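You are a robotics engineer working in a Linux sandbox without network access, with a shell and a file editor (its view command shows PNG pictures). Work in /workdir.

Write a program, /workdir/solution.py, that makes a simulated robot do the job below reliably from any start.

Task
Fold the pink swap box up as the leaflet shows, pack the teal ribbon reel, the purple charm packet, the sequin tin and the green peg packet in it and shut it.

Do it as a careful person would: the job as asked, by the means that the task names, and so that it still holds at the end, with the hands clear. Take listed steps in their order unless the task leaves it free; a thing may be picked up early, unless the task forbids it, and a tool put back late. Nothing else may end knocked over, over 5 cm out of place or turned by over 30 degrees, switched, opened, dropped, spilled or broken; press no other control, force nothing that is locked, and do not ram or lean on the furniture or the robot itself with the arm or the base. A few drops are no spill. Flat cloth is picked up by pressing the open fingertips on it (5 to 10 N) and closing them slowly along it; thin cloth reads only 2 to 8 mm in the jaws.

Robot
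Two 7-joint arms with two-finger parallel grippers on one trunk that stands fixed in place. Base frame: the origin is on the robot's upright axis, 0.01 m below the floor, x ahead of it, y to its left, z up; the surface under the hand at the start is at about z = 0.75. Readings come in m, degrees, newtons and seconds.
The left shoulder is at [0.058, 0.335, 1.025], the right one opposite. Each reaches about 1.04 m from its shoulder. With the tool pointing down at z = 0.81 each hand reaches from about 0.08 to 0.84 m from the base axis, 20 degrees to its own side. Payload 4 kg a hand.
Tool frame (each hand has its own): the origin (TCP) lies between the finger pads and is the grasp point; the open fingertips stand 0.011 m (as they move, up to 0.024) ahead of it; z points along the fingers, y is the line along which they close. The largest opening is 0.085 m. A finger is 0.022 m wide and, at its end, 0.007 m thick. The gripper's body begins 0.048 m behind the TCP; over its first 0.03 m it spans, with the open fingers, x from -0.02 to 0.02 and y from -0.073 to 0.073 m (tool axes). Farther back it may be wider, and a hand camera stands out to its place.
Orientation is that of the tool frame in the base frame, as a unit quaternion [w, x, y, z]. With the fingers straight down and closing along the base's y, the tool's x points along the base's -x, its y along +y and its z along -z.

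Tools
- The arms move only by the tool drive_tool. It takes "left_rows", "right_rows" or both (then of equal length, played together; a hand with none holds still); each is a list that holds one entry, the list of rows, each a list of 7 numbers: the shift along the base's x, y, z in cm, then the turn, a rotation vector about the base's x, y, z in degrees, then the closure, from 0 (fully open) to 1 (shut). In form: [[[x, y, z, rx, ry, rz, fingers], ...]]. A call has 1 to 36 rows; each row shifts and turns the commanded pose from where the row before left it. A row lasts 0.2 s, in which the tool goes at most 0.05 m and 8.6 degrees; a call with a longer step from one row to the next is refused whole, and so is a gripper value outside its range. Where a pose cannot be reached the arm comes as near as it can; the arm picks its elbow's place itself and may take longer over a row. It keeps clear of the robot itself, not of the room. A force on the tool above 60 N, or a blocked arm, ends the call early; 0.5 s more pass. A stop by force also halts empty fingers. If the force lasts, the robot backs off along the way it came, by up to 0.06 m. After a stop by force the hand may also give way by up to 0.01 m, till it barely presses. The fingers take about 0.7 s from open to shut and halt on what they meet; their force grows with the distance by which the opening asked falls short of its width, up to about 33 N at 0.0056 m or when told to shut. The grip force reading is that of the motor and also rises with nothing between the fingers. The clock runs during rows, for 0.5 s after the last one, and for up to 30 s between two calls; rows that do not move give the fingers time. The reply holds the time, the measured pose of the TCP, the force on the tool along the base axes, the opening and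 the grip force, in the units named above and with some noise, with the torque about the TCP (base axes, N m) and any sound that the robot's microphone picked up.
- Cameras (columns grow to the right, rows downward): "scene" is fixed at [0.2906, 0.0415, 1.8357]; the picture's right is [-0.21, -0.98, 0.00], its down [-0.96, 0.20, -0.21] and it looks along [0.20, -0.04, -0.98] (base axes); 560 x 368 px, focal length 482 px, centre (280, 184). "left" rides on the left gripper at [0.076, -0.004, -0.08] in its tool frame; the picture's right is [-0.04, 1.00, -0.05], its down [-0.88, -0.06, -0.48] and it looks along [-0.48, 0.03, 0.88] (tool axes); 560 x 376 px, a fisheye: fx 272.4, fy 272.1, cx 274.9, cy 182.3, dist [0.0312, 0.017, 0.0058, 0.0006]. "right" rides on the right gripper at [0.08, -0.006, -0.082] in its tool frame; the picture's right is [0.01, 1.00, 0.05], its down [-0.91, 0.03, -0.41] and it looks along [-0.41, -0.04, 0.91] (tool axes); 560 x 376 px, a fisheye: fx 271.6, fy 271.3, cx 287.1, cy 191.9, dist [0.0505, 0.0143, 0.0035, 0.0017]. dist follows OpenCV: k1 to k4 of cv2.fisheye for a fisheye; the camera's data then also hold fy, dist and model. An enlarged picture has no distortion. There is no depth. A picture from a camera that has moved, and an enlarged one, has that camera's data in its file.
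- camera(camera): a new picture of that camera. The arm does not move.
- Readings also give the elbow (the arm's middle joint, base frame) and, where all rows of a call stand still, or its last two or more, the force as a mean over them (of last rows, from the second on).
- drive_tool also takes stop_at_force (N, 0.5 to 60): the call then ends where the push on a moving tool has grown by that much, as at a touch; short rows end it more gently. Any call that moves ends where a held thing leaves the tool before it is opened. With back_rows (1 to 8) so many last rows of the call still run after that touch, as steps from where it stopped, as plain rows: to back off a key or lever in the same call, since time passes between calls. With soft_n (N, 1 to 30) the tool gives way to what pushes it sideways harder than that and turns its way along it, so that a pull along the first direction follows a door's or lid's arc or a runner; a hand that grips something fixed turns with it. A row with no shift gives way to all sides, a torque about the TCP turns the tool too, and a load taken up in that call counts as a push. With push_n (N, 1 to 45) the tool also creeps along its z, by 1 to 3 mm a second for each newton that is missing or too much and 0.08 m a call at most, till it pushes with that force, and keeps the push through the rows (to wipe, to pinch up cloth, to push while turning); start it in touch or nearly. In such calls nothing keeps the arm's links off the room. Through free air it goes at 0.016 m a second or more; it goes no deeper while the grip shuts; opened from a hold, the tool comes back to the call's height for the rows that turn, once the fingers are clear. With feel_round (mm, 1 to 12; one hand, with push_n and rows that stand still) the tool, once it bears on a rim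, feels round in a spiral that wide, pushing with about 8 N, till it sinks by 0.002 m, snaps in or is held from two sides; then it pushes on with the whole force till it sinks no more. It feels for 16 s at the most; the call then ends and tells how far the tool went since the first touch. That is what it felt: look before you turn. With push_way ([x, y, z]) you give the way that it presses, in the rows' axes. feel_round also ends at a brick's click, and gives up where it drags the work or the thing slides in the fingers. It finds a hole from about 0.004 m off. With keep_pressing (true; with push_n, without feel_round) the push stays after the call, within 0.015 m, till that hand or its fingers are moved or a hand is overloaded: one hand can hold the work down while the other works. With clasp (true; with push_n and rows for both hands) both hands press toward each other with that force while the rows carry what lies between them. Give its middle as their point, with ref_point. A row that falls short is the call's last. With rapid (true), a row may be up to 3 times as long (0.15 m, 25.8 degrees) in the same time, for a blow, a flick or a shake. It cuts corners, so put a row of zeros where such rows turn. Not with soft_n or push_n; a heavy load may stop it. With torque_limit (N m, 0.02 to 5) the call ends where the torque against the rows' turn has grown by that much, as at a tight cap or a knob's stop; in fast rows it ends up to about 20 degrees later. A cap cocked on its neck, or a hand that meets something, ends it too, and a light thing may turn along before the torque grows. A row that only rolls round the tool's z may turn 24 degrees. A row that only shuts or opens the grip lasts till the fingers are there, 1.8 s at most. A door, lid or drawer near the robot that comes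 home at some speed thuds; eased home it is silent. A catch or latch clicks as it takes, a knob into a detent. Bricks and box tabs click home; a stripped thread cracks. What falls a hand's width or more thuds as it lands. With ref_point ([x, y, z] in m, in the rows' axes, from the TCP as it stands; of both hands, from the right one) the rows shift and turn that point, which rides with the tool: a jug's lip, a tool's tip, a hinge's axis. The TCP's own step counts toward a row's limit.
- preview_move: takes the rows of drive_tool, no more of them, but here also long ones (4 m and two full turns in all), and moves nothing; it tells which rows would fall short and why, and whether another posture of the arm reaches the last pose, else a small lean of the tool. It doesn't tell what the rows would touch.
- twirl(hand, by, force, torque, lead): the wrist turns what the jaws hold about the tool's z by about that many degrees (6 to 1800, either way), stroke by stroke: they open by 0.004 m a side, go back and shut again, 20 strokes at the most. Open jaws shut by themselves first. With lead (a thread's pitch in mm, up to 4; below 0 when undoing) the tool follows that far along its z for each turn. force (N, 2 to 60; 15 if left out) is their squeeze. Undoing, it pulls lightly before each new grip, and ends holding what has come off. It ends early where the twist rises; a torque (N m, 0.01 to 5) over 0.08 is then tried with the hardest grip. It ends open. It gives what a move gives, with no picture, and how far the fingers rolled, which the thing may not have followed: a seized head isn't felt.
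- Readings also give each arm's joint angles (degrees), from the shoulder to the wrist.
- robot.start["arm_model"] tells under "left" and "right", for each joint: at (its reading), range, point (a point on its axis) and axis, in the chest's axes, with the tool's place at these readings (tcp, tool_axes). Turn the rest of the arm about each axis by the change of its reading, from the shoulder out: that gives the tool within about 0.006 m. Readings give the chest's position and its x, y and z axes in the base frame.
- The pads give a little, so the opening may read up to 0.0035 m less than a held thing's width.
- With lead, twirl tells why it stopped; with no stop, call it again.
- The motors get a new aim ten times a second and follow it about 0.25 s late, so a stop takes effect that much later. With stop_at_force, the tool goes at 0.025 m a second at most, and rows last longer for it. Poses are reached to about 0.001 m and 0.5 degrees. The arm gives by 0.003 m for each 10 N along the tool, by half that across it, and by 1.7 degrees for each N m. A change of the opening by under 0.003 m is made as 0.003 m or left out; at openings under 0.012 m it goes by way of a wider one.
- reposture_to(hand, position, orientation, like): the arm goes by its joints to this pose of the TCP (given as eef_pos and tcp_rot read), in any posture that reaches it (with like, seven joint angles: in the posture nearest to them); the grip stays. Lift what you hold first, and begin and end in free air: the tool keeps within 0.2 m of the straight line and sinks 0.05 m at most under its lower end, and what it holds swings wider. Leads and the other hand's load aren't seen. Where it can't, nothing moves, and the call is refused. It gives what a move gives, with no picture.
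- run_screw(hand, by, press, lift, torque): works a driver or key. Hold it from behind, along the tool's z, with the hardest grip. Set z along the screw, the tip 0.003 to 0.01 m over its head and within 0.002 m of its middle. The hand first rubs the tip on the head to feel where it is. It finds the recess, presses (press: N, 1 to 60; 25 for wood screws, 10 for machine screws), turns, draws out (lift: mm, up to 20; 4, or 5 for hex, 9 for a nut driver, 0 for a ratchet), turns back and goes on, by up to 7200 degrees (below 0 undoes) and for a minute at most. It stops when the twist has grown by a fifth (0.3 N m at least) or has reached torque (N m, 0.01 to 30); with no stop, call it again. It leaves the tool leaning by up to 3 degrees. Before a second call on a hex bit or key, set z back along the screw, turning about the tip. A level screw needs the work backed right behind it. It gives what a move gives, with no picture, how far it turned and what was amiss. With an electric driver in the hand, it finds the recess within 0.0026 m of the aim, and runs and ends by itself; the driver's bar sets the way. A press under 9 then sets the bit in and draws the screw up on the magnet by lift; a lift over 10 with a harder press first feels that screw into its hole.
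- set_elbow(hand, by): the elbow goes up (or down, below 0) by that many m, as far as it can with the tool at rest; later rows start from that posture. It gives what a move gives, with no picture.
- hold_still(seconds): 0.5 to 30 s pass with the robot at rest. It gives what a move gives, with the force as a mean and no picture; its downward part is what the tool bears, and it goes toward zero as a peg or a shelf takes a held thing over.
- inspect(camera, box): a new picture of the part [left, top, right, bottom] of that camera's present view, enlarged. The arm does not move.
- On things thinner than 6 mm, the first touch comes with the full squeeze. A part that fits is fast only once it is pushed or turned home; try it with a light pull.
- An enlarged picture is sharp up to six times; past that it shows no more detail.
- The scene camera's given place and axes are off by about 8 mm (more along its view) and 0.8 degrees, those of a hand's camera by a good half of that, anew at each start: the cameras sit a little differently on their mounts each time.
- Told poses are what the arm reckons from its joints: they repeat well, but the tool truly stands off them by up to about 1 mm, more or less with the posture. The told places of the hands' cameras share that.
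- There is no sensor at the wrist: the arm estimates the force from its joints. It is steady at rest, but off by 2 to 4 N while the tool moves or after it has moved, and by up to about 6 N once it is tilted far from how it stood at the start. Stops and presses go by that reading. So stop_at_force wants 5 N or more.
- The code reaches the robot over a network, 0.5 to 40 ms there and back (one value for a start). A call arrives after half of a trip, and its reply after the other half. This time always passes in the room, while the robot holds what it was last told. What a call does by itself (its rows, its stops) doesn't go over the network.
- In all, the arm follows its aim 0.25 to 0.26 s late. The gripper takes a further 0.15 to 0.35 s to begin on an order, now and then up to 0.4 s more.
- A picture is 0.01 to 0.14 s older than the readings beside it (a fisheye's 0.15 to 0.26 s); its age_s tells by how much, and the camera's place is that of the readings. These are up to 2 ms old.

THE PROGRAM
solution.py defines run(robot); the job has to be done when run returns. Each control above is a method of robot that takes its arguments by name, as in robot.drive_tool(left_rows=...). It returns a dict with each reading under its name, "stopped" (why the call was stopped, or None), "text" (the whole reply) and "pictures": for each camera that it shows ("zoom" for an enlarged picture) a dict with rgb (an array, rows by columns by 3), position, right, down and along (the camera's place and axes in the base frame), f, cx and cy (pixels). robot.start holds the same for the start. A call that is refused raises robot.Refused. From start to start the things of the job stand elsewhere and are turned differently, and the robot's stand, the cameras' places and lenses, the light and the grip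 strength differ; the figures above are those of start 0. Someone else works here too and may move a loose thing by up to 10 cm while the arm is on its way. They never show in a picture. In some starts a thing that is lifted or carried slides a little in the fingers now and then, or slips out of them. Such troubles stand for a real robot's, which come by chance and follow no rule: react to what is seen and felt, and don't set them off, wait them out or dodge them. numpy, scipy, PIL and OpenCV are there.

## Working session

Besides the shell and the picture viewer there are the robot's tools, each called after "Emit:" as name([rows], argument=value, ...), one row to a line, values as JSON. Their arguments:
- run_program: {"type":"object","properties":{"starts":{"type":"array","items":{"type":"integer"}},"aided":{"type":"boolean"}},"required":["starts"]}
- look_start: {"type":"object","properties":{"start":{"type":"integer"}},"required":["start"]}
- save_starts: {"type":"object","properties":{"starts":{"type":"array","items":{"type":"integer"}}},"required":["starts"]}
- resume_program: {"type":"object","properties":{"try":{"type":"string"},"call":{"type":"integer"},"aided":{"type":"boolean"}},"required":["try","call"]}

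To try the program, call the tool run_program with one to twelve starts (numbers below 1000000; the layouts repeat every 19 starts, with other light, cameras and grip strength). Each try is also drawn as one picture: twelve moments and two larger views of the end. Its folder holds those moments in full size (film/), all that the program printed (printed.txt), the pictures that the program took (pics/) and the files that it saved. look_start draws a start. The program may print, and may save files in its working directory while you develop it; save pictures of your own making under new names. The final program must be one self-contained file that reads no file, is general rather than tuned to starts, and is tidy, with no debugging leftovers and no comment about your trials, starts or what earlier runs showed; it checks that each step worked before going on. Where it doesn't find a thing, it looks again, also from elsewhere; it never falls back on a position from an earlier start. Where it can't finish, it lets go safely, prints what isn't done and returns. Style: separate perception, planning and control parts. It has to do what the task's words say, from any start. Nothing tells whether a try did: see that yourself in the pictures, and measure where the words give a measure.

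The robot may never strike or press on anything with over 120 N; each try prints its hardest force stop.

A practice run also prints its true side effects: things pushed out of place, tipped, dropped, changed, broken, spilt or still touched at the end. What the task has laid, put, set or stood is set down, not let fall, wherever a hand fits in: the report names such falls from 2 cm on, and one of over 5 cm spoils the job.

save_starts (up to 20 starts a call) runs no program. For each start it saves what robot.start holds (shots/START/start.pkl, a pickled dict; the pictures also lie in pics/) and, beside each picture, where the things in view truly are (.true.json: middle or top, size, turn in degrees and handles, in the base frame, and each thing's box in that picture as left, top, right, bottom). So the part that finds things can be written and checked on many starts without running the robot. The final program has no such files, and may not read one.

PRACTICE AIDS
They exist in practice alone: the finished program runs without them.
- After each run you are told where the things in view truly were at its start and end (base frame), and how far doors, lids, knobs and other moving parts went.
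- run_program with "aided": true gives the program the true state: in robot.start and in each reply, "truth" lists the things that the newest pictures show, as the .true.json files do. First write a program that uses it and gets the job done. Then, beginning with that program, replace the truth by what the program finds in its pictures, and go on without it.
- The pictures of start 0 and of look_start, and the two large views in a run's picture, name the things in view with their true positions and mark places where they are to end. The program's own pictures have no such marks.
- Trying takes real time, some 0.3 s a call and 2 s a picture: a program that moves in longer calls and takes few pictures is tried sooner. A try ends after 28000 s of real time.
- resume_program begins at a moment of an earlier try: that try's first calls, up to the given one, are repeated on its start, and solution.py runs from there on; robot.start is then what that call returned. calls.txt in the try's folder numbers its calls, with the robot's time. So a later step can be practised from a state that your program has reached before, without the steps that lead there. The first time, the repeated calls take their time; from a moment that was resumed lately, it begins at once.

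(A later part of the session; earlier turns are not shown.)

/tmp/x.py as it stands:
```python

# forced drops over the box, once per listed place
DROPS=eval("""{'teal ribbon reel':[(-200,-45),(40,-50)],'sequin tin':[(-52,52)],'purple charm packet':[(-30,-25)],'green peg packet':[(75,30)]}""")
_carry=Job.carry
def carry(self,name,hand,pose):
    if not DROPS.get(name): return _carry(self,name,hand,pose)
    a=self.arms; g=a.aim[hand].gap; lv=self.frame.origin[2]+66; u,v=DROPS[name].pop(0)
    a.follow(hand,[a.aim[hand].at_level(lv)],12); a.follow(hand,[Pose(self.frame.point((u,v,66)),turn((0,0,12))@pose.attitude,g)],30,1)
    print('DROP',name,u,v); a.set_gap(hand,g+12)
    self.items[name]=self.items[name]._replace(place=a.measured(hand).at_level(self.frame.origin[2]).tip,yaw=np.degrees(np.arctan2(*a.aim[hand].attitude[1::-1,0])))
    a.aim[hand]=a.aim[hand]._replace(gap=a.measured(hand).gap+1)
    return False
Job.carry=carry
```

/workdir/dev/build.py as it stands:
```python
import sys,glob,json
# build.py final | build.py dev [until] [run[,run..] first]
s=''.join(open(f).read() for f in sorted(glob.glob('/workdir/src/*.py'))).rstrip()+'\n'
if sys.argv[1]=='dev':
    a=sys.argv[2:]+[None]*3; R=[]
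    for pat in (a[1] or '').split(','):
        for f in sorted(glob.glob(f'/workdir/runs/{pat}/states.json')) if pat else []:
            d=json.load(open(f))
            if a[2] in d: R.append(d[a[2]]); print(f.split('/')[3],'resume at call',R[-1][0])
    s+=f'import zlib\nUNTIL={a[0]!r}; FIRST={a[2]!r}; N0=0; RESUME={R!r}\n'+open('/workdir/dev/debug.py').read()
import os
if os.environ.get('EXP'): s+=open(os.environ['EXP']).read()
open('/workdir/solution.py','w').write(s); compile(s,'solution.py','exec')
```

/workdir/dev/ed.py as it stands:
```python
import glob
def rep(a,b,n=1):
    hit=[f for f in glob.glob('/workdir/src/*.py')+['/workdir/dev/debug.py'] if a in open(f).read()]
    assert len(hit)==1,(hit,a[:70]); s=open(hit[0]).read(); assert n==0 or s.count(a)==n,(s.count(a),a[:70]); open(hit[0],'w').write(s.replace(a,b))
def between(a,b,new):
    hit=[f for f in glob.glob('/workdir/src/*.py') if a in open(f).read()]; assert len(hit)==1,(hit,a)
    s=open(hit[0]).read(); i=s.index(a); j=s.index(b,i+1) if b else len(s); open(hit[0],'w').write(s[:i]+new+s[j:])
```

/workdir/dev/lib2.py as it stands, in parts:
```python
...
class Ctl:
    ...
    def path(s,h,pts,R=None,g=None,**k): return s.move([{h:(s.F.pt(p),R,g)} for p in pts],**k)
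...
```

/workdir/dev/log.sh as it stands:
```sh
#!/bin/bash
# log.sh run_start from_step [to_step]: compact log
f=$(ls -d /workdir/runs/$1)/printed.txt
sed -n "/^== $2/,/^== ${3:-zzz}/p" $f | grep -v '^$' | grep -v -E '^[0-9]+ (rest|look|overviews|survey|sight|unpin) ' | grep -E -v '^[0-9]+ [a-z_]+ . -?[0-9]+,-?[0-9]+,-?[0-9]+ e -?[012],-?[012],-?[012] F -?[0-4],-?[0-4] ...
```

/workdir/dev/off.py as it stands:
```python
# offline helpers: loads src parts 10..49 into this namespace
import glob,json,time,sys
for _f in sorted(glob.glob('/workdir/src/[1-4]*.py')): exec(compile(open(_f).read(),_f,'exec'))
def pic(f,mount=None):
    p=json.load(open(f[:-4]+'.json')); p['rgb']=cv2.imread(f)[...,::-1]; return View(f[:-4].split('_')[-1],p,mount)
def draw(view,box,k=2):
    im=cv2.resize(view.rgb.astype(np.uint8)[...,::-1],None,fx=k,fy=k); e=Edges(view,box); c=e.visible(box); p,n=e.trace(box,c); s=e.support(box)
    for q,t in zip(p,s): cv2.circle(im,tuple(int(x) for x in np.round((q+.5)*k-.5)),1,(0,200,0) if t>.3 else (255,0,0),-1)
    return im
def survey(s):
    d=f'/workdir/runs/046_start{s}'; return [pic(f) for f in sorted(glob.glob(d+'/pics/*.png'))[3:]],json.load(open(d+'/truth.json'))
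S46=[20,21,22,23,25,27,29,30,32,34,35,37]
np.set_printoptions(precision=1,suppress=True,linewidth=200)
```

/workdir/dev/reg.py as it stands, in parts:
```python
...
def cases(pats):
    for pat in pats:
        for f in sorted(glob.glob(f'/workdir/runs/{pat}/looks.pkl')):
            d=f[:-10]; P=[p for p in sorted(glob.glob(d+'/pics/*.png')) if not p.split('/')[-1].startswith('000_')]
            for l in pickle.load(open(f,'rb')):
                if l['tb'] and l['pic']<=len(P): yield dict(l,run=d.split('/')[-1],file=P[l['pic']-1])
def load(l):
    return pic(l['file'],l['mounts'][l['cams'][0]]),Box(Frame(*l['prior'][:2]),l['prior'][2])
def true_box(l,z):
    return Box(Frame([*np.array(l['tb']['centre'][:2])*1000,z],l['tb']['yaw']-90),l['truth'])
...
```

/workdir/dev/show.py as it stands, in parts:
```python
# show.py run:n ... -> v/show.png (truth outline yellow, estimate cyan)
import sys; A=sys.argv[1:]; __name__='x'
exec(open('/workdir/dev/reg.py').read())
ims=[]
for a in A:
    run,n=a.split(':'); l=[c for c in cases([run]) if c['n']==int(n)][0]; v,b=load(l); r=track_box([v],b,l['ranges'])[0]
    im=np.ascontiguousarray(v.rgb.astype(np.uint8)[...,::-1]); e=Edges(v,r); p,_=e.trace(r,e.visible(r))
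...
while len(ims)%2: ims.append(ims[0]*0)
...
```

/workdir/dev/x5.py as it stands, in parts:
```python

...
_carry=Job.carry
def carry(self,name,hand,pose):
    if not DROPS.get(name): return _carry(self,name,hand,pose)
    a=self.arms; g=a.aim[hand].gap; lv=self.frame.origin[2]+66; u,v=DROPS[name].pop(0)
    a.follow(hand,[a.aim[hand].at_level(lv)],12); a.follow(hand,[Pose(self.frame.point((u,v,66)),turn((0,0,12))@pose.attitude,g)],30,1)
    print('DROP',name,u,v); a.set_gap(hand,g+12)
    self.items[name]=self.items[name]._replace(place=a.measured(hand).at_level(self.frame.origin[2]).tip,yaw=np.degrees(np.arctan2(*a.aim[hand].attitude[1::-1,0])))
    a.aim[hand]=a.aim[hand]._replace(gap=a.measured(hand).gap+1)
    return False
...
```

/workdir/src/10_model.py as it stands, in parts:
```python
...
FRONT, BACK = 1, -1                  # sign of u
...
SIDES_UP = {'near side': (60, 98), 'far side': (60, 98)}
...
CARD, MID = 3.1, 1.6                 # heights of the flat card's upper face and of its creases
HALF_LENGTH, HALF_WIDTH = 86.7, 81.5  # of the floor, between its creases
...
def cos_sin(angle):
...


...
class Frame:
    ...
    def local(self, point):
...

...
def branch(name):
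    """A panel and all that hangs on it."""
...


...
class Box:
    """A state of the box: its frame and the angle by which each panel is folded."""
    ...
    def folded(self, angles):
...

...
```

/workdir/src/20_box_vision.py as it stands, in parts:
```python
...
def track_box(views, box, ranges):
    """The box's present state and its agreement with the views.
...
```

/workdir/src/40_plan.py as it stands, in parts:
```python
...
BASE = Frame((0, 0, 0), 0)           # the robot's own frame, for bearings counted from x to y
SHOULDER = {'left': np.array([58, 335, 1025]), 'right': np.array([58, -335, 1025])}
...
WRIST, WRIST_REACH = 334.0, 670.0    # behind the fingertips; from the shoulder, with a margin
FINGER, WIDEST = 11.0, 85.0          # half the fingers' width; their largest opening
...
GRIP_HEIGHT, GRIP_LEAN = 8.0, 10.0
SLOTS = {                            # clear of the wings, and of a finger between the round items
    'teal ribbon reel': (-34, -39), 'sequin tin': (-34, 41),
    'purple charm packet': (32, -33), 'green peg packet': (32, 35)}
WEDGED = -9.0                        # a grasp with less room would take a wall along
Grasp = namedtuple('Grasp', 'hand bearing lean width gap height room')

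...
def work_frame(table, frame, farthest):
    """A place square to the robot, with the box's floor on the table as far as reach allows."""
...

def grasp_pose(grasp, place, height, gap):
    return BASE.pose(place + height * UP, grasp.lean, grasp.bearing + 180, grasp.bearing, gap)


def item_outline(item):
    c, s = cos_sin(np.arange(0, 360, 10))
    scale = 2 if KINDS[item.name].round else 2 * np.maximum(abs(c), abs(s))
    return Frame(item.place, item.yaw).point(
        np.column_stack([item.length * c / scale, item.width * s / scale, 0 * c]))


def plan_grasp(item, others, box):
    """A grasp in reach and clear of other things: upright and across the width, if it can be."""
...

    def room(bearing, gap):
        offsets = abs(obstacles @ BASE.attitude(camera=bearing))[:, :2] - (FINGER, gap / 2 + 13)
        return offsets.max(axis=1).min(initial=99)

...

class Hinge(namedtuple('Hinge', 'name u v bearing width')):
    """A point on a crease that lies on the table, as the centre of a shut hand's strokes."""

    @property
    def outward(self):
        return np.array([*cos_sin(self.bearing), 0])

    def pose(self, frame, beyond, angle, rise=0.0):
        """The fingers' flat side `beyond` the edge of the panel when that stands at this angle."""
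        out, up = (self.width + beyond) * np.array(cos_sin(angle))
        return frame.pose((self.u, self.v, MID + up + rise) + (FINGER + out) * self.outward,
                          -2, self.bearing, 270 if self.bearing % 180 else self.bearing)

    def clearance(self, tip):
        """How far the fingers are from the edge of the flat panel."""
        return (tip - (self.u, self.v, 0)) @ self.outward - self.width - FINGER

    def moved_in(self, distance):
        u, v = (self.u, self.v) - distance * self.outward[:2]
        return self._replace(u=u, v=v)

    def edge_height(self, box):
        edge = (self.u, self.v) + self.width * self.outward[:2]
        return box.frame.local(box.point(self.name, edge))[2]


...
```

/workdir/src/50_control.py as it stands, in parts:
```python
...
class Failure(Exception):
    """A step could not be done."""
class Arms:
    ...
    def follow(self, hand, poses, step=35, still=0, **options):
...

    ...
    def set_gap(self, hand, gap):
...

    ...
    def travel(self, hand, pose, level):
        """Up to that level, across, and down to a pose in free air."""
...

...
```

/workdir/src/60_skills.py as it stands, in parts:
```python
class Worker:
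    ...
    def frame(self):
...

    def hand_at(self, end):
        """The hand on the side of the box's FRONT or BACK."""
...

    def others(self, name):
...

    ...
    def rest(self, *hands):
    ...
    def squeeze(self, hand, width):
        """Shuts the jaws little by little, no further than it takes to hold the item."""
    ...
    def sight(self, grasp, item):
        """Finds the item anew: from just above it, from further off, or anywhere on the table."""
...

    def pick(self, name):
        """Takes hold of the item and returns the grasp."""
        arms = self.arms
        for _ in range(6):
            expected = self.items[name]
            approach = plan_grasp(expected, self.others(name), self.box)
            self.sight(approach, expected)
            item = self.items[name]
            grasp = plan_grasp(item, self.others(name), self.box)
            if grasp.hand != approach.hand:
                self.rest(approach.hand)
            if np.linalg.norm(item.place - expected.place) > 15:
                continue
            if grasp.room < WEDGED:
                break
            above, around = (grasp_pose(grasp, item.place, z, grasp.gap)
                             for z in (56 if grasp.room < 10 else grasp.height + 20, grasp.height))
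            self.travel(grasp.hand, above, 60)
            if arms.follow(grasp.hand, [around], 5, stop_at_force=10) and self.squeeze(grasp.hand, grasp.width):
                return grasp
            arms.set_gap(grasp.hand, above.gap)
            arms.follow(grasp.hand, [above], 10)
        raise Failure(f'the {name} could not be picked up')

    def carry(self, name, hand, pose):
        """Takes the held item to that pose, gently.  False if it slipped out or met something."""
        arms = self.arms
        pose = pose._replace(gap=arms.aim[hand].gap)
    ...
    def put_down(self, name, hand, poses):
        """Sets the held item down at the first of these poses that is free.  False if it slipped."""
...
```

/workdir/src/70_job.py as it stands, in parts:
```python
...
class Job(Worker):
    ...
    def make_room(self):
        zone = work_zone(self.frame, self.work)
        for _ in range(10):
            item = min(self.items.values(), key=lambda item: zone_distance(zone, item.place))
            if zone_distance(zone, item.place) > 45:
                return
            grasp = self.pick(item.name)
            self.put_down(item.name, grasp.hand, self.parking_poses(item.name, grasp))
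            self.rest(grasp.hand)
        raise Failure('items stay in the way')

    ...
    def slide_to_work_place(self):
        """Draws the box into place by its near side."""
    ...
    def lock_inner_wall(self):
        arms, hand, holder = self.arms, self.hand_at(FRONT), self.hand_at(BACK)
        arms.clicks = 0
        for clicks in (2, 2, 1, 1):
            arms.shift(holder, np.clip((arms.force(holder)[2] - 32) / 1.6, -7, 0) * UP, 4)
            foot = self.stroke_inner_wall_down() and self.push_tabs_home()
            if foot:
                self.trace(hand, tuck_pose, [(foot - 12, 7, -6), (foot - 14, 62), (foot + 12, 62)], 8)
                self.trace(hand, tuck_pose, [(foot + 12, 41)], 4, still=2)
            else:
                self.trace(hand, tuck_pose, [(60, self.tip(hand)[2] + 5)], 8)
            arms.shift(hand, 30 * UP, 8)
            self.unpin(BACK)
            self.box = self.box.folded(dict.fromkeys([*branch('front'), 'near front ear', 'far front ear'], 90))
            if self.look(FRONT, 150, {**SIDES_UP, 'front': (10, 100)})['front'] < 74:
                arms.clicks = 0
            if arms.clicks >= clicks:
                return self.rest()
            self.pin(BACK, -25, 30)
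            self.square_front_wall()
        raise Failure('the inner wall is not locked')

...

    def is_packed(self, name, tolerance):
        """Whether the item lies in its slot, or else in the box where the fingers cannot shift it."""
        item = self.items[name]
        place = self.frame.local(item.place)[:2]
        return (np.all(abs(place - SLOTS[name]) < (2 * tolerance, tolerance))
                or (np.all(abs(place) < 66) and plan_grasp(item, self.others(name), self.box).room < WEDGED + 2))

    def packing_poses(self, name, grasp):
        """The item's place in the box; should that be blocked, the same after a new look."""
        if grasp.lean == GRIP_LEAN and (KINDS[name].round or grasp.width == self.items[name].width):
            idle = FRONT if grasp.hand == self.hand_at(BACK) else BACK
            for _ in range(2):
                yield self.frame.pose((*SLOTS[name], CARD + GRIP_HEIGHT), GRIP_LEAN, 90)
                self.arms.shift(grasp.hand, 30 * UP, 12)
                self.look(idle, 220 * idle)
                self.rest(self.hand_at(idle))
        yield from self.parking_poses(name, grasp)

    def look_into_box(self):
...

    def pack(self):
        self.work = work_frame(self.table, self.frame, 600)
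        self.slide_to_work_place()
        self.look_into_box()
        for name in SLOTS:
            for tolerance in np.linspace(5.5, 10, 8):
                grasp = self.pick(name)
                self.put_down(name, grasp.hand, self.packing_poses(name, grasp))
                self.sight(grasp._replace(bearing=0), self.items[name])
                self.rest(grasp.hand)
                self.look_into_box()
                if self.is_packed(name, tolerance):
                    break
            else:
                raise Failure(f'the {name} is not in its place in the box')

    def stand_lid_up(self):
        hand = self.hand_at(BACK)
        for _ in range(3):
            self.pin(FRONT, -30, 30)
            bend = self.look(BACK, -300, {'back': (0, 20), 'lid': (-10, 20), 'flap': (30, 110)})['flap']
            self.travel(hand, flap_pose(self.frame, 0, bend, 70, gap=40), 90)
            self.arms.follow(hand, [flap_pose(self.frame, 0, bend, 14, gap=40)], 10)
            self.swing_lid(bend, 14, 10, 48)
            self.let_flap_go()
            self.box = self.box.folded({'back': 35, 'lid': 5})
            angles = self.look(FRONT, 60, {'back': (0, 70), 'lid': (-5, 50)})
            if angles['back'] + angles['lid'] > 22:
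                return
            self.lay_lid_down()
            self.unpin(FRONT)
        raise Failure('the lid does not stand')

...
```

Emit:
resume_program(try="068_start48", call=268, aided=true)

```text
start 48: the program ran to its end; ended at 855 s after 159 calls; force stops 0; side effects: swap sequins was dropped, not set down; sequin tin was let fall 5 cm into its place; picture: runs/071_start48/film.png
truly, at the start (base frame, m): pink swap box middle [0.484, -0.096, 0.744], turned -20.0 degrees; teal ribbon reel middle [0.745, -0.366, 0.752], turned 37.0 degrees; pink swap box inside top [0.484, -0.094, 0.746], turned -20.0 degrees; purple charm packet middle [0.494, 0.484, 0.752], turned 62.0 degrees; sequin tin middle [0.48, 0.365, 0.753], turned -105.0 degrees; green peg packet middle [0.454, -0.385, 0.752], turned -6.0 degrees; pink swap box left lid wing middle [0.469, 0.143, 0.744], turned to 0.0 degrees (shut 90.0, open 0.0); pink swap box front wall middle [0.446, -0.2, 0.744], turned to -0.0 degrees (shut 90.0, open 0.0); pink swap box wall top middle [0.436, -0.225, 0.744], turned to -0.0 degrees (shut 90.0, open 0.0); pink swap box inner wall middle [0.427, -0.251, 0.744], turned to 0.0 degrees (shut 90.0, open 0.0); pink swap box left front ear middle [0.346, -0.165, 0.744], turned to -0.0 degrees (shut 90.0, open 0.0); pink swap box left back ear middle [0.423, 0.044, 0.744], turned to 0.0 degrees (shut 90.0, open 0.0); pink swap box lid middle [0.558, 0.108, 0.744], turned to 0.0 degrees (shut 90.0, open 0.0); pink swap box right front ear middle [0.544, -0.237, 0.744], turned to -0.0 degrees (shut 90.0, open 0.0); pink swap box left side middle [0.385, -0.059, 0.744], turned to 0.0 degrees (shut 90.0, open 0.0); pink swap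 box lid flap middle [0.593, 0.202, 0.744], turned to 0.0 degrees (shut 90.0, open 0.0)
truly, at the end (base frame, m): pink swap box middle [0.433, -0.039, 0.744], turned -6.0 degrees; teal ribbon reel middle [0.477, -0.002, 0.755], turned 33.0 degrees; pink swap box inside top [0.434, -0.037, 0.746], turned -6.0 degrees; purple charm packet middle [0.494, 0.484, 0.752], turned 62.0 degrees; sequin tin middle [0.389, 0.019, 0.756], turned -120.0 degrees; green peg packet middle [0.454, -0.385, 0.752], turned -6.0 degrees; pink swap box lid flap middle [0.465, 0.266, 0.78], turned to 57.6 degrees (shut 90.0, open 0.0); pink swap box left lid wing middle [0.382, 0.185, 0.774], turned to 97.7 degrees (shut 90.0, open 0.0); pink swap box lid middle [0.455, 0.176, 0.756], turned to -1.6 degrees (shut 90.0, open 0.0); pink swap box right lid wing middle [0.53, 0.17, 0.775], turned to 95.5 degrees (shut 90.0, open 0.0); pink swap box wall top middle [0.425, -0.122, 0.792], turned to 89.8 degrees (shut 90.0, open 0.0); pink swap box front wall middle [0.425, -0.125, 0.768], turned to 89.4 degrees (shut 90.0, open 0.0); pink swap box inner wall middle [0.425, -0.118, 0.769], turned to 89.3 degrees (shut 90.0, open 0.0); pink swap box back wall middle [0.445, 0.071, 0.747], turned to 6.1 degrees (shut 90.0, open 0.0); pink swap box left back ear middle [0.388, 0.052, 0.768], turned to 84.8 degrees (shut 90.0, open 0.0); pink swap box right side middle [0.514, -0.047, 0.768], turned to 90.0 degrees (shut 90.0, open 0.0)
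truly, parts that move: pink swap box left lid wing turns from 90 (shut) to 0 (open) degrees: 0 at the start, 0 to 163.5 on the way, 97.7 at the end; pink swap box front wall turns from 90 (shut) to 0 (open) degrees: -0 at the start, -0.1 to 90.7 on the way, 89.4 at the end; pink swap box wall top turns from 90 (shut) to 0 (open) degrees: -0 at the start, -0.1 to 96.9 on the way, 89.8 at the end; pink swap box inner wall turns from 90 (shut) to 0 (open) degrees: 0 at the start, 0 to 108.4 on the way, 89.3 at the end; pink swap box left front ear turns from 90 (shut) to 0 (open) degrees: -0 at the start, -65.3 to 157.5 on the way, 89.6 at the end; pink swap box left back ear turns from 90 (shut) to 0 (open) degrees: 0 at the start, -65.3 to 162.1 on the way, 84.8 at the end; pink swap box lid turns from 90 (shut) to 0 (open) degrees: 0 at the start, -1.6 to 1.5 on the way, -1.6 at the end; pink swap box right front ear turns from 90 (shut) to 0 (open) degrees: -0 at the start, -68.2 to 153.7 on the way, 89.6 at the end
```

```bash
cd /workdir && dev/log.sh 071_start48 pack | cut -c1-150 | sed 's/\[0.0[0-9]*, 0.0[0-9]*, 0.0[0-9]*\], //' | head -130
```

```text
== pack 268 t 624.8
270 LOOK fit 0.87 [3 0 0 y0] moved 4 
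274 LOOK fit 0.85 [6 1 0 y0] moved 3 
279 ITEM teal ribbon reel [ 746. -365.] q0.91 49x49 yaw 0 ([0.745, -0.366, 0.752], 37.0, 0)
283 squeeze r 306,-342,8 e 0,0,0 F 0,-1,1 g51.7/19  [6 1 0 y0] 
284 carry r 306,-342,66 e 0,0,0 F 2,-1,1 g51.7/19  [6 1 0 y0] 
285 carry r -201,-45,66 e -1,0,0 F 2,-1,0 g51.7/20  [6 1 0 y0] 
DROP teal ribbon reel -200 -45
291 ITEM teal ribbon reel [480. 160.] q1.00 49x49 yaw 0 ([0.482, 0.159, 0.756], 50.0, 0)
295 LOOK fit 0.56 [4 3 6 y-1 t4] moved 1 
297 LOOK fit 0.68 [2 1 6 y0 t4] moved 3 
302 ITEM teal ribbon reel [480. 158.] q1.00 49x49 yaw 0 ([0.482, 0.159, 0.756], 50.0, 0)
306 squeeze l -203,-44,9 e 0,-1,1 F 0,0,-1 g51.7/19  [2 1 6 y0 t4] 
307 carry l -203,-43,67 e 0,0,1 F 2,1,-1 g51.7/19  [3 1 0 y0] 
308 carry l 41,-50,66 e 1,0,0 F 1,0,-2 g51.7/19  [3 1 0 y0] 
DROP teal ribbon reel 40 -50
314 ITEM teal ribbon reel [469. -84.] q1.00 49x49 yaw 0 ([0.472, -0.084, 0.755], 60.0, 0)
318 LOOK fit 0.80 [5 1 0 y0] moved 2 
323 ITEM teal ribbon reel [471. -85.] q1.00 49x49 yaw 0 ([0.472, -0.084, 0.755], 60.0, 0)
326 pick r 42,-50,39 e -1,0,31 F 0,1,2 g59.2/0 STOP [5 1 0 y0] 
331 ITEM teal ribbon reel [471. -84.] q1.00 49x49 yaw 0 ([0.472, -0.086, 0.755], 60.0, 0)
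334 pick r 43,-50,9 e 2,0,1 F 2,1,2 g59.2/0  [10 1 0 y-1] back=6
335 squeeze r 43,-50,9 e 1,0,1 F 2,1,4 g51.7/19  [10 1 0 y-1] 
336 carry r 43,-49,67 e 1,0,1 F 1,-1,0 g51.7/20  [10 1 0 y-1] 
337 carry r -33,-38,67 e 1,1,1 F 0,-2,1 g51.7/19  [10 1 0 y-1] 
338 carry r -32,-39,10 e 2,0,0 F 0,-1,0 g51.7/19  [10 1 0 y-1] 
339 release r -32,-39,10 e 2,0,0 F 0,-1,1 g59.6/0  [10 1 0 y-1] FBE=84
343 ITEM teal ribbon reel [465.  -8.] q0.99 49x49 yaw 0 ([0.465, -0.01, 0.755], 34.0, 0)
348 LOOK fit 0.82 [5 0 0 y-1] moved 5 
353 ITEM sequin tin [384. 440.] q1.00 49x49 yaw 0 ([0.385, 0.44, 0.753], 71.0, 0)
357 squeeze l -480,77,8 e 0,0,0 F 0,1,0 g52.0/19  [5 0 0 y-1] 
358 carry l -479,76,67 e 0,0,1 F 0,0,-2 g52.0/19  [5 0 0 y-1] 
359 carry l -52,52,65 e 0,0,-1 F -1,-1,-3 g52.0/19  [5 0 0 y-1] 
DROP sequin tin -52 52
360 carry l -51,52,66 e 1,0,0 F -1,0,-3 g57.6/0  [5 0 0 y-1] NBE=85
365 ITEM sequin tin [375.   9.] q0.99 49x49 yaw 0 ([0.377, 0.009, 0.756], 61.0, 0)
369 LOOK fit 0.72 [5 1 0 y0] moved 1 
374 ITEM sequin tin [375.  12.] q0.99 49x49 yaw 0 ([0.377, 0.009, 0.756], 61.0, 0)
377 pick l -51,52,46 e 1,-1,38 F -1,-1,0 g59.6/0 STOP [3 1 0 y0] NS=92
382 ITEM sequin tin [374.  13.] q1.00 49x49 yaw 0 ([0.375, 0.011, 0.756], 61.0, 0)
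385 pick l -52,55,45 e 1,0,37 F -1,-2,0 g59.6/0 STOP [0 -1 0 y0] 
386 pick l -53,55,46 e -1,1,0 F 0,0,-1 g59.2/1  [0 -1 0 y0] 
390 ITEM sequin tin [378.  16.] q0.99 49x49 yaw 0 ([0.378, 0.014, 0.756], 61.0, 0)
393 pick l -57,51,45 e -1,1,37 F 0,-1,0 g59.9/0 STOP [-5 -5 0 y-1] 
398 ITEM sequin tin [383.  22.] q1.00 49x49 yaw 0 ([0.384, 0.018, 0.756], 60.0, 0)
401 pick l -62,45,45 e 0,-1,37 F -1,-2,0 g59.6/0 STOP [-5 -7 0 y0] 
402 pick l -62,45,45 e 0,0,0 F -1,-2,0 g59.6/1  [-5 -7 0 y0] 
406 ITEM sequin tin [387.  21.] q0.99 49x49 yaw 0 ([0.386, 0.018, 0.756], 60.0, 0)
409 pick l -61,42,45 e 0,0,37 F 1,-2,0 g59.6/0 STOP [-5 -8 0 y-1] 
414 ITEM sequin tin [386.  19.] q0.98 49x49 yaw 0 ([0.387, 0.018, 0.756], 60.0, 0)
417 pick l -59,43,43 e 0,0,35 F 2,-1,1 g65.5/0 STOP [-6 -11 0 y-1] 
418 pick l -59,43,43 e 0,0,0 F 2,-1,2 g65.5/1  [-6 -10 0 y-1] 
FAIL pack the sequin tin could not be picked up
END flap=58 NW=98 FW=96 lid=-2 top=90 front=89 FFE=90 inner=89 NFE=90 back=6 NBE=85 FBE=84 NS=92 FS=90
```

```bash
cd /workdir && cat > /tmp/e.py <<'E'
import sys; sys.path.insert(0,'/workdir/dev')
from ed import *
rep("'hand bearing lean width gap height room'","'hand bearing lean width gap aside height room'")
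rep("WEDGED = -9.0 ","WEDGED = -7.0 ")
between("def grasp_pose","def item_outline",'''def grasp_pose(grasp, place, height, gap):
    tip = place + (*np.multiply(grasp.aside, cos_sin(grasp.bearing)), height)
    return BASE.pose(tip, grasp.lean, grasp.bearing + 180, grasp.bearing, gap)


''')
between("    def room(bearing","class Hinge",'''    def grasps():
        for (roll, width), spare, aside in itertools.product(ways, (22, 15, 9), (0, -7, 7)):
            gap = min(width + spare, WIDEST)
            offsets = (obstacles @ BASE.attitude(camera=ahead + roll))[:, :2] - (aside, 0)
            room = (abs(offsets) - (FINGER, gap / 2 + 13)).max(axis=1).min(initial=99)
            for lean in (GRIP_LEAN, 20, 30):
                yield Grasp(hand, ahead + roll, lean, width, gap, aside, height, room)

    def cost(grasp):
        tip, attitude, _ = grasp_pose(grasp._replace(aside=0), item.place, 80, 0)
        stretch = np.linalg.norm(tip - WRIST * attitude[:, 2] - SHOULDER[hand]) - WRIST_REACH
        return (20 * max(stretch, 0) + np.interp(grasp.room, (-FINGER, 0, 15), (1500, 150, 0))
                + 10 * grasp.lean + 6 * grasp.width - 15 * (grasp.gap - grasp.width)
                + 20 * abs(grasp.aside) + abs(grasp.bearing - ahead))
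    return min(grasps(), key=cost)


''')
between("    def pick(self","    def carry",'''    def pick(self, name):
        """Takes hold of the item.  Returns the grasp, or None."""
        arms = self.arms
        for _ in range(6):
            expected = self.items[name]
            approach = plan_grasp(expected, self.others(name), self.box)
            self.sight(approach, expected)
            item = self.items[name]
            grasp = plan_grasp(item, self.others(name), self.box)
            if grasp.hand != approach.hand:
                self.rest(approach.hand)
            if np.linalg.norm(item.place - expected.place) > 15:
                continue
            if grasp.room < WEDGED:
                break
            above, around = (grasp_pose(grasp, item.place, z, grasp.gap)
                             for z in (56 if grasp.room < 10 else grasp.height + 20, grasp.height))
            self.travel(grasp.hand, above, 60)
            if (arms.follow(grasp.hand, [around], 5, stop_at_force=10)
                    and self.squeeze(grasp.hand, grasp.width)):
                return grasp
            arms.set_gap(grasp.hand, above.gap)
            arms.follow(grasp.hand, [above], 10)
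        self.rest()
        return None

''')
rep("""            grasp = self.pick(item.name)
""","""            grasp = self.pick(item.name)
            if not grasp:
                raise Failure(f'the {item.name} could not be moved aside')
""")
between("    def is_packed","    def packing_poses","")
rep("                yield self.frame.pose((*SLOTS[name], CARD + GRIP_HEIGHT), GRIP_LEAN, 90)","                yield self.frame.pose((u, v - grasp.aside, CARD + GRIP_HEIGHT), GRIP_LEAN, 90)")
rep("            idle = FRONT if grasp.hand == self.hand_at(BACK) else BACK\n","            idle, (u, v) = FRONT if grasp.hand == self.hand_at(BACK) else BACK, SLOTS[name]\n")
between("    def pack(self","    def stand_lid_up",'''    def pack_item(self, name):
        """Lays the item in its slot.  One that cannot be got there has to be in the box at least."""
        def place():
            return self.frame.local(self.items[name].place)[:2]

        for tolerance in np.linspace(5.5, 10, 8):
            grasp = self.pick(name)
            if grasp:
                self.put_down(name, grasp.hand, self.packing_poses(name, grasp))
                self.sight(grasp._replace(bearing=0), self.items[name])
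                self.rest(grasp.hand)
            self.look_into_box()
            if not grasp or np.all(abs(place() - SLOTS[name]) < (2 * tolerance, tolerance)):
                break
        if np.any(abs(place()) > HALF_WIDTH):
            raise Failure(f'the {name} is not in the box')

    def pack(self):
        self.work = work_frame(self.table, self.frame, 600)
        self.slide_to_work_place()
        self.look_into_box()
        for name in SLOTS:
            self.pack_item(name)

''')
E
python3 /tmp/e.py; sed "s/@DROPS@/{'sequin tin':[(-52,52)],'purple charm packet':[(-30,-25)],'green peg packet':[(70,30)]}/" dev/x5.py > /tmp/x.py; python3 dev/build.py dev x && time python3 dev/smoke.py 3 2>&1 | tail -5;  EXP=/tmp/x.py python3 dev/build.py dev x 068_start48 pack
```

```text
0 ok
1 ok
2 ok
068_start48 resume at call 268
real	0m8.154s
user	0m7.907s
sys	0m0.300s
```

Emit:
resume_program(try="068_start48", call=268, aided=true)

```text
start 48: the program ran to its end; ended at 1206 s after 355 calls; force stops 0; side effects: swap sequins was dropped, not set down; sequin tin was let fall 5 cm into its place; green peg packet was let fall 4 cm into its place; picture: runs/072_start48/film.png
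truly, at the start (base frame, m): pink swap box middle [0.484, -0.096, 0.744], turned -20.0 degrees; teal ribbon reel middle [0.745, -0.366, 0.752], turned 37.0 degrees; pink swap box inside top [0.484, -0.094, 0.746], turned -20.0 degrees; purple charm packet middle [0.494, 0.484, 0.752], turned 62.0 degrees; sequin tin middle [0.48, 0.365, 0.753], turned -105.0 degrees; green peg packet middle [0.454, -0.385, 0.752], turned -6.0 degrees; pink swap box left lid wing middle [0.469, 0.143, 0.744], turned to 0.0 degrees (shut 90.0, open 0.0); pink swap box front wall middle [0.446, -0.2, 0.744], turned to -0.0 degrees (shut 90.0, open 0.0); pink swap box wall top middle [0.436, -0.225, 0.744], turned to -0.0 degrees (shut 90.0, open 0.0); pink swap box inner wall middle [0.427, -0.251, 0.744], turned to 0.0 degrees (shut 90.0, open 0.0); pink swap box left front ear middle [0.346, -0.165, 0.744], turned to -0.0 degrees (shut 90.0, open 0.0); pink swap box left back ear middle [0.423, 0.044, 0.744], turned to 0.0 degrees (shut 90.0, open 0.0); pink swap box lid middle [0.558, 0.108, 0.744], turned to 0.0 degrees (shut 90.0, open 0.0); pink swap box right front ear middle [0.544, -0.237, 0.744], turned to -0.0 degrees (shut 90.0, open 0.0); pink swap box left side middle [0.385, -0.059, 0.744], turned to 0.0 degrees (shut 90.0, open 0.0); pink swap box lid flap middle [0.593, 0.202, 0.744], turned to 0.0 degrees (shut 90.0, open 0.0)
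truly, at the end (base frame, m): pink swap box middle [0.409, -0.05, 0.744], turned -5.0 degrees; teal ribbon reel middle [0.449, -0.012, 0.755], turned 28.0 degrees; pink swap box inside top [0.409, -0.049, 0.746], turned -5.0 degrees; purple charm packet middle [0.445, -0.08, 0.755], turned -4.0 degrees; sequin tin middle [0.366, 0.006, 0.756], turned -120.0 degrees; green peg packet middle [0.37, -0.105, 0.762], turned 5.0 degrees; pink swap box wall top middle [0.401, -0.133, 0.792], turned to 90.9 degrees (shut 90.0, open 0.0); pink swap box right front ear middle [0.453, -0.138, 0.768], turned to 89.6 degrees (shut 90.0, open 0.0); pink swap box front wall middle [0.401, -0.137, 0.768], turned to 89.5 degrees (shut 90.0, open 0.0); pink swap box inner wall middle [0.401, -0.13, 0.769], turned to 89.6 degrees (shut 90.0, open 0.0); pink swap box lid flap middle [0.402, -0.126, 0.769], turned to 84.2 degrees (shut 90.0, open 0.0); pink swap box lid middle [0.409, -0.043, 0.79], turned to 94.0 degrees (shut 90.0, open 0.0); pink swap box right side middle [0.49, -0.058, 0.768], turned to 90.0 degrees (shut 90.0, open 0.0); pink swap box right lid wing middle [0.484, -0.053, 0.772], turned to 95.9 degrees (shut 90.0, open 0.0); pink swap box back wall middle [0.416, 0.037, 0.768], turned to 87.5 degrees (shut 90.0, open 0.0); pink swap box left back ear middle [0.362, 0.038, 0.768], turned to 89.5 degrees (shut 90.0, open 0.0)
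truly, parts that move: pink swap box left lid wing turns from 90 (shut) to 0 (open) degrees: 0 at the start, 0 to 97.7 on the way, 94.8 at the end; pink swap box front wall turns from 90 (shut) to 0 (open) degrees: -0 at the start, -0 to 90.5 on the way, 89.5 at the end; pink swap box wall top turns from 90 (shut) to 0 (open) degrees: -0 at the start, -0 to 90.9 on the way, 90.9 at the end; pink swap box inner wall turns from 90 (shut) to 0 (open) degrees: 0 at the start, 0 to 89.6 on the way, 89.6 at the end; pink swap box left front ear turns from 90 (shut) to 0 (open) degrees: -0 at the start, -0 to 89.6 on the way, 89.6 at the end; pink swap box left back ear turns from 90 (shut) to 0 (open) degrees: 0 at the start, 0 to 90.1 on the way, 89.5 at the end; pink swap box lid turns from 90 (shut) to 0 (open) degrees: 0 at the start, -2.2 to 94 on the way, 94 at the end; pink swap box right front ear turns from 90 (shut) to 0 (open) degrees: -0 at the start, -0 to 90 on the way, 89.6 at the end
```

```bash
cd /workdir && dev/log.sh 072_start48 pack | cut -c1-150 | sed 's/\[0.0[0-9]*, 0.0[0-9]*, 0.0[0-9]*\], //' | sed -n '10,$p' | sed '/== stand_lid/,/tuck_flap/{/pin\|FAIL\|END/!d}' | head -90
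```

```text
295 LOOK fit 0.83 [5 1 0 y0] moved 1 
300 ITEM sequin tin [384. 440.] q1.00 49x49 yaw 0 ([0.385, 0.44, 0.753], 71.0, 0)
304 squeeze l -476,71,8 e 0,1,0 F 0,1,-2 g52.0/19  [5 1 0 y0] 
305 carry l -476,71,66 e -1,0,0 F -1,-2,-2 g52.0/20  [5 1 0 y0] 
306 carry l -51,52,65 e 1,0,-1 F 0,1,-2 g52.0/19  [5 1 0 y0] 
DROP sequin tin -52 52
312 ITEM sequin tin [374.  17.] q1.00 49x49 yaw 0 ([0.376, 0.016, 0.756], 62.0, 0)
316 LOOK fit 0.81 [4 1 0 y0] moved 0 
321 ITEM sequin tin [374.  20.] q0.99 49x49 yaw 0 ([0.376, 0.016, 0.756], 62.0, 0)
324 pick l -49,47,40 e 1,0,32 F 0,-1,0 g58.0/0 STOP [6 1 0 y0] NBE=85
329 ITEM sequin tin [374.  18.] q0.99 49x49 yaw 0 ([0.376, 0.015, 0.756], 62.0, 0)
332 pick l -50,48,40 e -1,0,32 F -2,0,2 g58.0/0 STOP [7 3 0 y0] NS=92
337 ITEM sequin tin [373.  18.] q1.00 49x49 yaw 0 ([0.375, 0.015, 0.756], 62.0, 0)
340 pick l -48,48,40 e 1,-1,32 F 0,0,2 g58.0/0 STOP [8 4 0 y0] 
345 ITEM sequin tin [373.  17.] q1.00 49x49 yaw 0 ([0.374, 0.014, 0.756], 61.0, 0)
348 pick l -47,49,40 e 0,1,32 F 1,-1,0 g58.0/0 STOP [8 5 0 y-1] 
353 ITEM sequin tin [373.  18.] q0.99 49x49 yaw 0 ([0.374, 0.014, 0.756], 61.0, 0)
356 pick l -49,45,35 e 0,-3,27 F 0,0,-1 g58.0/0 STOP [7 8 0 y-1] NBE=87
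361 ITEM sequin tin [370.  14.] q1.00 49x49 yaw 0 ([0.371, 0.012, 0.756], 61.0, 0)
364 pick l -45,50,39 e 1,-1,31 F 1,0,-1 g57.6/0 STOP [7 11 0 y-1] 
372 LOOK fit 0.80 [5 0 0 y0] moved 11 
377 ITEM purple charm packet [492. 483.] q0.89 55x38 yaw 62 ([0.494, 0.484, 0.752], 62.0, 0)
381 squeeze l -527,-42,7 e 1,-1,-1 F 1,1,-2 g37.3/4  [5 0 0 y0] 
382 squeeze l -527,-42,7 e 1,-1,-1 F 1,1,-2 g36.7/14  [5 0 0 y0] 
383 carry l -527,-42,66 e 0,0,0 F 0,1,-1 g36.7/14  [5 0 0 y0] 
384 carry l -29,-25,65 e 1,0,-1 F -2,1,-3 g36.7/14  [5 0 0 y0] 
DROP purple charm packet -30 -25
390 ITEM purple charm packet [429.  -3.] q0.17 70x45 yaw 0 ([0.437, -0.004, 0.774], 179.0, 0)
394 LOOK fit 0.78 [5 0 0 y-1] moved 0 
399 ITEM purple charm packet [432.  -2.] q0.25 68x45 yaw 0 ([0.437, -0.004, 0.774], 179.0, 0)
405 squeeze r -39,-16,21 e 0,0,-1 F -1,-1,1 g37.3/6  [5 0 0 y-1] 
406 squeeze r -39,-16,21 e 0,0,-1 F -1,-1,1 g36.7/15  [5 0 0 y-1] 
407 carry r -39,-16,66 e 1,1,0 F 0,1,1 g36.7/14  [5 0 0 y-1] 
408 carry r 32,-32,66 e 0,1,0 F 1,-2,2 g36.7/14  [5 0 0 y-1] 
409 carry r 32,-33,9 e 0,0,-1 F 1,0,1 g36.7/14  [5 0 0 y-1] 
414 ITEM purple charm packet [447. -75.] q0.79 57x41 yaw 177 ([0.448, -0.076, 0.755], 177.0, 0)
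418 LOOK fit 0.78 [4 0 0 y-1] moved 1 
423 ITEM green peg packet [ 454. -384.] q0.91 57x33 yaw 174 ([0.454, -0.385, 0.752], 174.0, 0)
427 squeeze r 339,-67,8 e 0,0,0 F 1,-1,1 g32.4/4  [4 0 0 y-1] 
428 squeeze r 339,-67,8 e 0,0,0 F 2,-1,1 g32.0/15  [4 0 0 y-1] 
429 carry r 339,-66,66 e 0,1,0 F 1,-1,1 g32.0/15  [4 0 0 y-1] 
430 carry r 70,30,66 e 0,0,0 F 0,-1,0 g32.0/15  [4 0 0 y-1] 
DROP green peg packet 70 30
436 ITEM green peg packet None ([0.373, -0.101, 0.762], 5.0, 90)
438 ITEM green peg packet None ([0.373, -0.101, 0.762], 5.0, 90)
443 ITEM green peg packet [ 370. -113.] q0.54 64x31 yaw 5 ([0.373, -0.101, 0.762], 5.0, 90)
451 LOOK fit 0.76 [4 0 0 y0] moved 0 
456 ITEM green peg packet None ([0.373, -0.101, 0.762], 5.0, 90)
458 ITEM green peg packet None ([0.373, -0.101, 0.762], 5.0, 90)
463 ITEM green peg packet [ 370. -112.] q0.54 64x31 yaw 4 ([0.373, -0.101, 0.762], 5.0, 90)
470 pick r 68,37,44 e 0,-1,36 F 1,0,5 g74.0/1 STOP [4 0 0 y-1] 
471 pick r 68,37,44 e 0,0,0 F 1,0,5 g74.0/0  [4 0 0 y-1] 
475 ITEM green peg packet None ([0.373, -0.101, 0.762], 5.0, 90)
477 ITEM green peg packet None ([0.373, -0.101, 0.762], 5.0, 90)
482 ITEM green peg packet [ 370. -112.] q0.57 63x31 yaw 4 ([0.373, -0.101, 0.762], 5.0, 90)
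489 pick r 68,38,44 e 0,0,36 F 1,-1,5 g72.7/1 STOP [4 0 0 y-1] 
490 pick r 68,38,44 e 0,0,0 F 1,-1,5 g72.7/1  [4 0 0 y-1] 
494 ITEM green peg packet None ([0.373, -0.101, 0.762], 5.0, 90)
496 ITEM green peg packet None ([0.373, -0.101, 0.762], 5.0, 90)
501 ITEM green peg packet [ 370. -113.] q0.60 63x31 yaw 6 ([0.373, -0.101, 0.762], 5.0, 90)
508 pick r 69,39,44 e 1,0,36 F 1,-1,5 g73.3/0 STOP [4 0 0 y-1] 
509 pick r 69,38,44 e 0,0,0 F 0,-1,6 g73.3/1  [4 0 0 y-1] 
513 ITEM green peg packet None ([0.373, -0.101, 0.762], 5.0, 90)
515 ITEM green peg packet None ([0.373, -0.101, 0.762], 5.0, 90)
520 ITEM green peg packet [ 370. -113.] q0.55 64x31 yaw 5 ([0.373, -0.101, 0.762], 5.0, 90)
527 pick r 68,38,44 e 0,-1,36 F 2,0,7 g73.6/1 STOP [4 0 0 y0] 
528 pick r 68,38,44 e 0,0,0 F 2,0,7 g73.6/1  [4 0 0 y0] 
532 ITEM green peg packet None ([0.373, -0.101, 0.762], 5.0, 90)
534 ITEM green peg packet None ([0.373, -0.101, 0.762], 5.0, 90)
539 ITEM green peg packet [ 370. -113.] q0.51 64x31 yaw 5 ([0.373, -0.101, 0.762], 5.0, 90)
546 pick r 68,38,44 e 0,0,36 F 1,-1,7 g73.6/1 STOP [4 0 0 y0] 
547 pick r 68,38,44 e 0,0,0 F 1,-1,6 g73.6/1  [4 0 0 y0] 
551 ITEM green peg packet None ([0.374, -0.101, 0.762], 5.0, 90)
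553 ITEM green peg packet None ([0.374, -0.101, 0.762], 5.0, 90)
558 ITEM green peg packet [ 370. -113.] q0.50 65x31 yaw 7 ([0.374, -0.101, 0.762], 5.0, 90)
568 LOOK fit 0.76 [4 -1 0 y0] moved 1 
574 pin r -30,0,4 e 0,0,16 F 10,3,38  [4 -1 0 y0] 
575 ease_pin r -30,0,4 e -6,-2,16 F 1,0,35  [4 -1 0 y0] 
609 tuck_flap l -108,0,45 e 0,0,1 F -1,-1,3 r 81,0,60 e -1,0,-1 F 5,0,4  [4 2 0 y0] flap=94 lid=82
610 tuck_flap r 140,0,63 e 0,0,-1 F 3,1,4  [5 3 0 y0] flap=92 lid=84 back=88
612 shut_lid r 65,1,54 e -1,1,4 F 2,-1,16  [6 2 0 y0] flap=84 lid=94
614 shut_lid l -260,1,111 e 0,1,1 F -1,-1,-1  [6 3 0 y0] NW=95
621 LOOK fit 0.96 [3 0 0 y0] moved 3 lid 89/94 flap 65/84
END flap=84 NW=95 FW=96 lid=94 top=91 front=90 FFE=90 inner=90 NFE=90 back=88 NBE=90 FBE=89 NS=92 FS=90
```

```bash
cd /workdir; cat > dev/t11.py <<'E'
from reg import *
L=[l for l in cases(['065_*','068_*']) if not l['ranges'] and l['prior'][2]['far wing']>60 and l['prior'][2]['back']<20]
def f(l):
    v,b=load(l); T=true_box(l,b.frame.origin[2]); o=[]
    for bb,rg in ((b,{}),(Box(b.frame,{**b.angles,**l['truth']}),{}),(b,{'back':(0,12),'lid':(-6,6)})):
        r,fit=track_box([v],bb,rg); o+=[*r.frame.local(T.frame.origin)[:2],fit]
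    return [b.frame.local(v.place)[0]]+o
R=np.array(mp.Pool().map(f,L)); np.set_printoptions(precision=2)
for k in (R[:,0]>0,(R[:,0]<0)&(R[:,0]>-150),R[:,0]<-150): print(k.sum(),R[k].mean(0),R[k].std(0),abs(R[k]).max(0),sep='\n')
for run in sorted({l['run'] for l in L}): print(run,R[[l['run']==run for l in L]&(R[:,0]>0)].mean(0))
E
cd dev && python3 t11.py; cd ..; python3 dev/show.py 071_start48:348; cat dev/show.py | tail -3
```

```text
72
[94.79  1.66  0.8   0.75  0.35 -0.26  0.9   1.67  0.8   0.87]
[5.   2.05 0.78 0.11 0.75 0.75 0.01 2.04 0.77 0.03]
[101.25   6.44   2.88   0.89   2.35   1.87   0.93   6.46   2.93   0.92]
21
[-95.21  -0.3    0.68   0.7    1.    -0.28   0.9   -0.87   0.64   0.81]
[3.39 3.87 0.91 0.09 0.98 0.85 0.03 4.03 0.88 0.07]
[104.88   7.26   2.03   0.85   3.04   1.87   0.95   7.25   2.31   0.91]
15
[-230.41    2.93    0.69    0.8     1.12    0.06    0.93    1.63    0.69    0.91]
[3.35 1.88 0.84 0.1  0.59 0.87 0.01 0.55 0.85 0.04]
[239.     5.86   2.09   0.93   2.08   1.86   0.96   2.42   2.02   0.96]
065_start0 [91.89  2.04  1.33  0.66  0.54  0.13  0.9   2.1   1.32  0.87]
065_start12 [88.37  6.11 -0.68  0.62  1.25 -0.3   0.89  6.15 -0.51  0.83]
065_start16 [98.86 -0.47  0.83  0.65 -0.25 -0.61  0.9  -0.38  0.87  0.9 ]
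065_start18 [100.79  -0.59   0.65   0.64  -0.71  -0.68   0.92  -0.66   0.56   0.92]
065_start3 [94.02 -0.91  0.98  0.77 -0.96 -0.36  0.92 -0.88  0.99  0.92]
065_start4 [99.07  0.85  1.43  0.7   1.04 -0.09  0.9   0.94  1.42  0.84]
065_start7 [88.38  1.49  1.23  0.66  0.35  0.22  0.91  1.57  1.31  0.9 ]
065_start8 [99.4   1.97  0.87  0.57  0.99  0.45  0.89  1.92  0.81  0.86]
068_start28 [85.32  1.53  0.11  0.88  0.01 -0.7   0.9   1.45  0.11  0.87]
068_start33 [94.54  2.94 -0.32  0.85  0.54 -1.31  0.9   2.85 -0.33  0.86]
068_start43 [91.4   3.01  1.96  0.88  0.66  1.4   0.9   3.06  1.91  0.88]
068_start44 [94.01  3.4   0.64  0.87  1.37 -0.06  0.91  3.44  0.64  0.87]
068_start48 [96.75  4.82  0.7   0.84  0.6   0.28  0.89  4.75  0.7   0.84]
068_start51 [100.17  -0.71   0.67   0.84  -0.32  -0.99   0.9   -0.59   0.68   0.84]
068_start53 [100.38   0.37   1.87   0.8    0.48  -0.79   0.88   0.27   1.9    0.84]
    cv2.putText(im,a,(4,14),0,.5,(0,0,255),1); ims.append(im)
while len(ims)%2: ims.append(ims[0]*0)
cv2.imwrite('/workdir/v/show.png',np.vstack([np.hstack(ims[i:i+2]) for i in range(0,len(ims),2)]))
```

```bash
cd /workdir && cat > /tmp/e.py <<'E'
import sys; sys.path.insert(0,'/workdir/dev')
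from ed import *
rep("""            self.box = self.box.folded(dict.fromkeys([*branch('front'), 'near front ear', 'far front ear'], 90))
""","""            self.box = self.box.folded(locked)
""")
rep("""        arms.clicks = 0
        for clicks in""","""        locked = dict.fromkeys([*SIDES_UP, *branch('front'), 'near front ear', 'far front ear'], 90)
        arms.clicks = 0
        for clicks in""")
rep("""            if arms.clicks >= clicks:
                return self.rest()""","""            if arms.clicks >= clicks:
                self.box = self.box.folded(locked)
                return self.rest()""")
E
python3 /tmp/e.py; cd dev; sed -i "s/(b,{'back':(0,12),'lid':(-6,6)})/(b.folded({'front':90,'near side':90,'far side':90,'back':4,'lid':-1}),{})/" t11.py; python3 t11.py | head -12; cd ..; awk 'length>105 {print FILENAME": "FNR": "length}' src/*.py; python3 -m pyflakes --version; python3 -m pylint --version
```

```text
72
[94.79  1.66  0.8   0.75  0.35 -0.26  0.9   0.13 -0.19  0.88]
[5.   2.05 0.78 0.11 0.75 0.75 0.01 0.76 0.76 0.04]
[101.25   6.44   2.88   0.89   2.35   1.87   0.93   2.27   1.99   0.93]
21
[-95.21  -0.3    0.68   0.7    1.    -0.28   0.9    0.67  -0.26   0.89]
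[3.39 3.87 0.91 0.09 0.98 0.85 0.03 1.09 0.87 0.03]
[104.88   7.26   2.03   0.85   3.04   1.87   0.95   2.94   1.69   0.96]
15
[-230.41    2.93    0.69    0.8     1.12    0.06    0.93    1.61    0.1     0.91]
[3.35 1.88 0.84 0.1  0.59 0.87 0.01 0.6  0.77 0.04]
[239.     5.86   2.09   0.93   2.08   1.86   0.96   2.73   1.79   0.96]
src/10_model.py: 185: 106
src/60_skills.py: 150: 112
src/70_job.py: 23: 110
src/70_job.py: 159: 106
src/70_job.py: 262: 116
src/70_job.py: 334: 112
python3.13: No module named pyflakes
python3.13: No module named pylint
```

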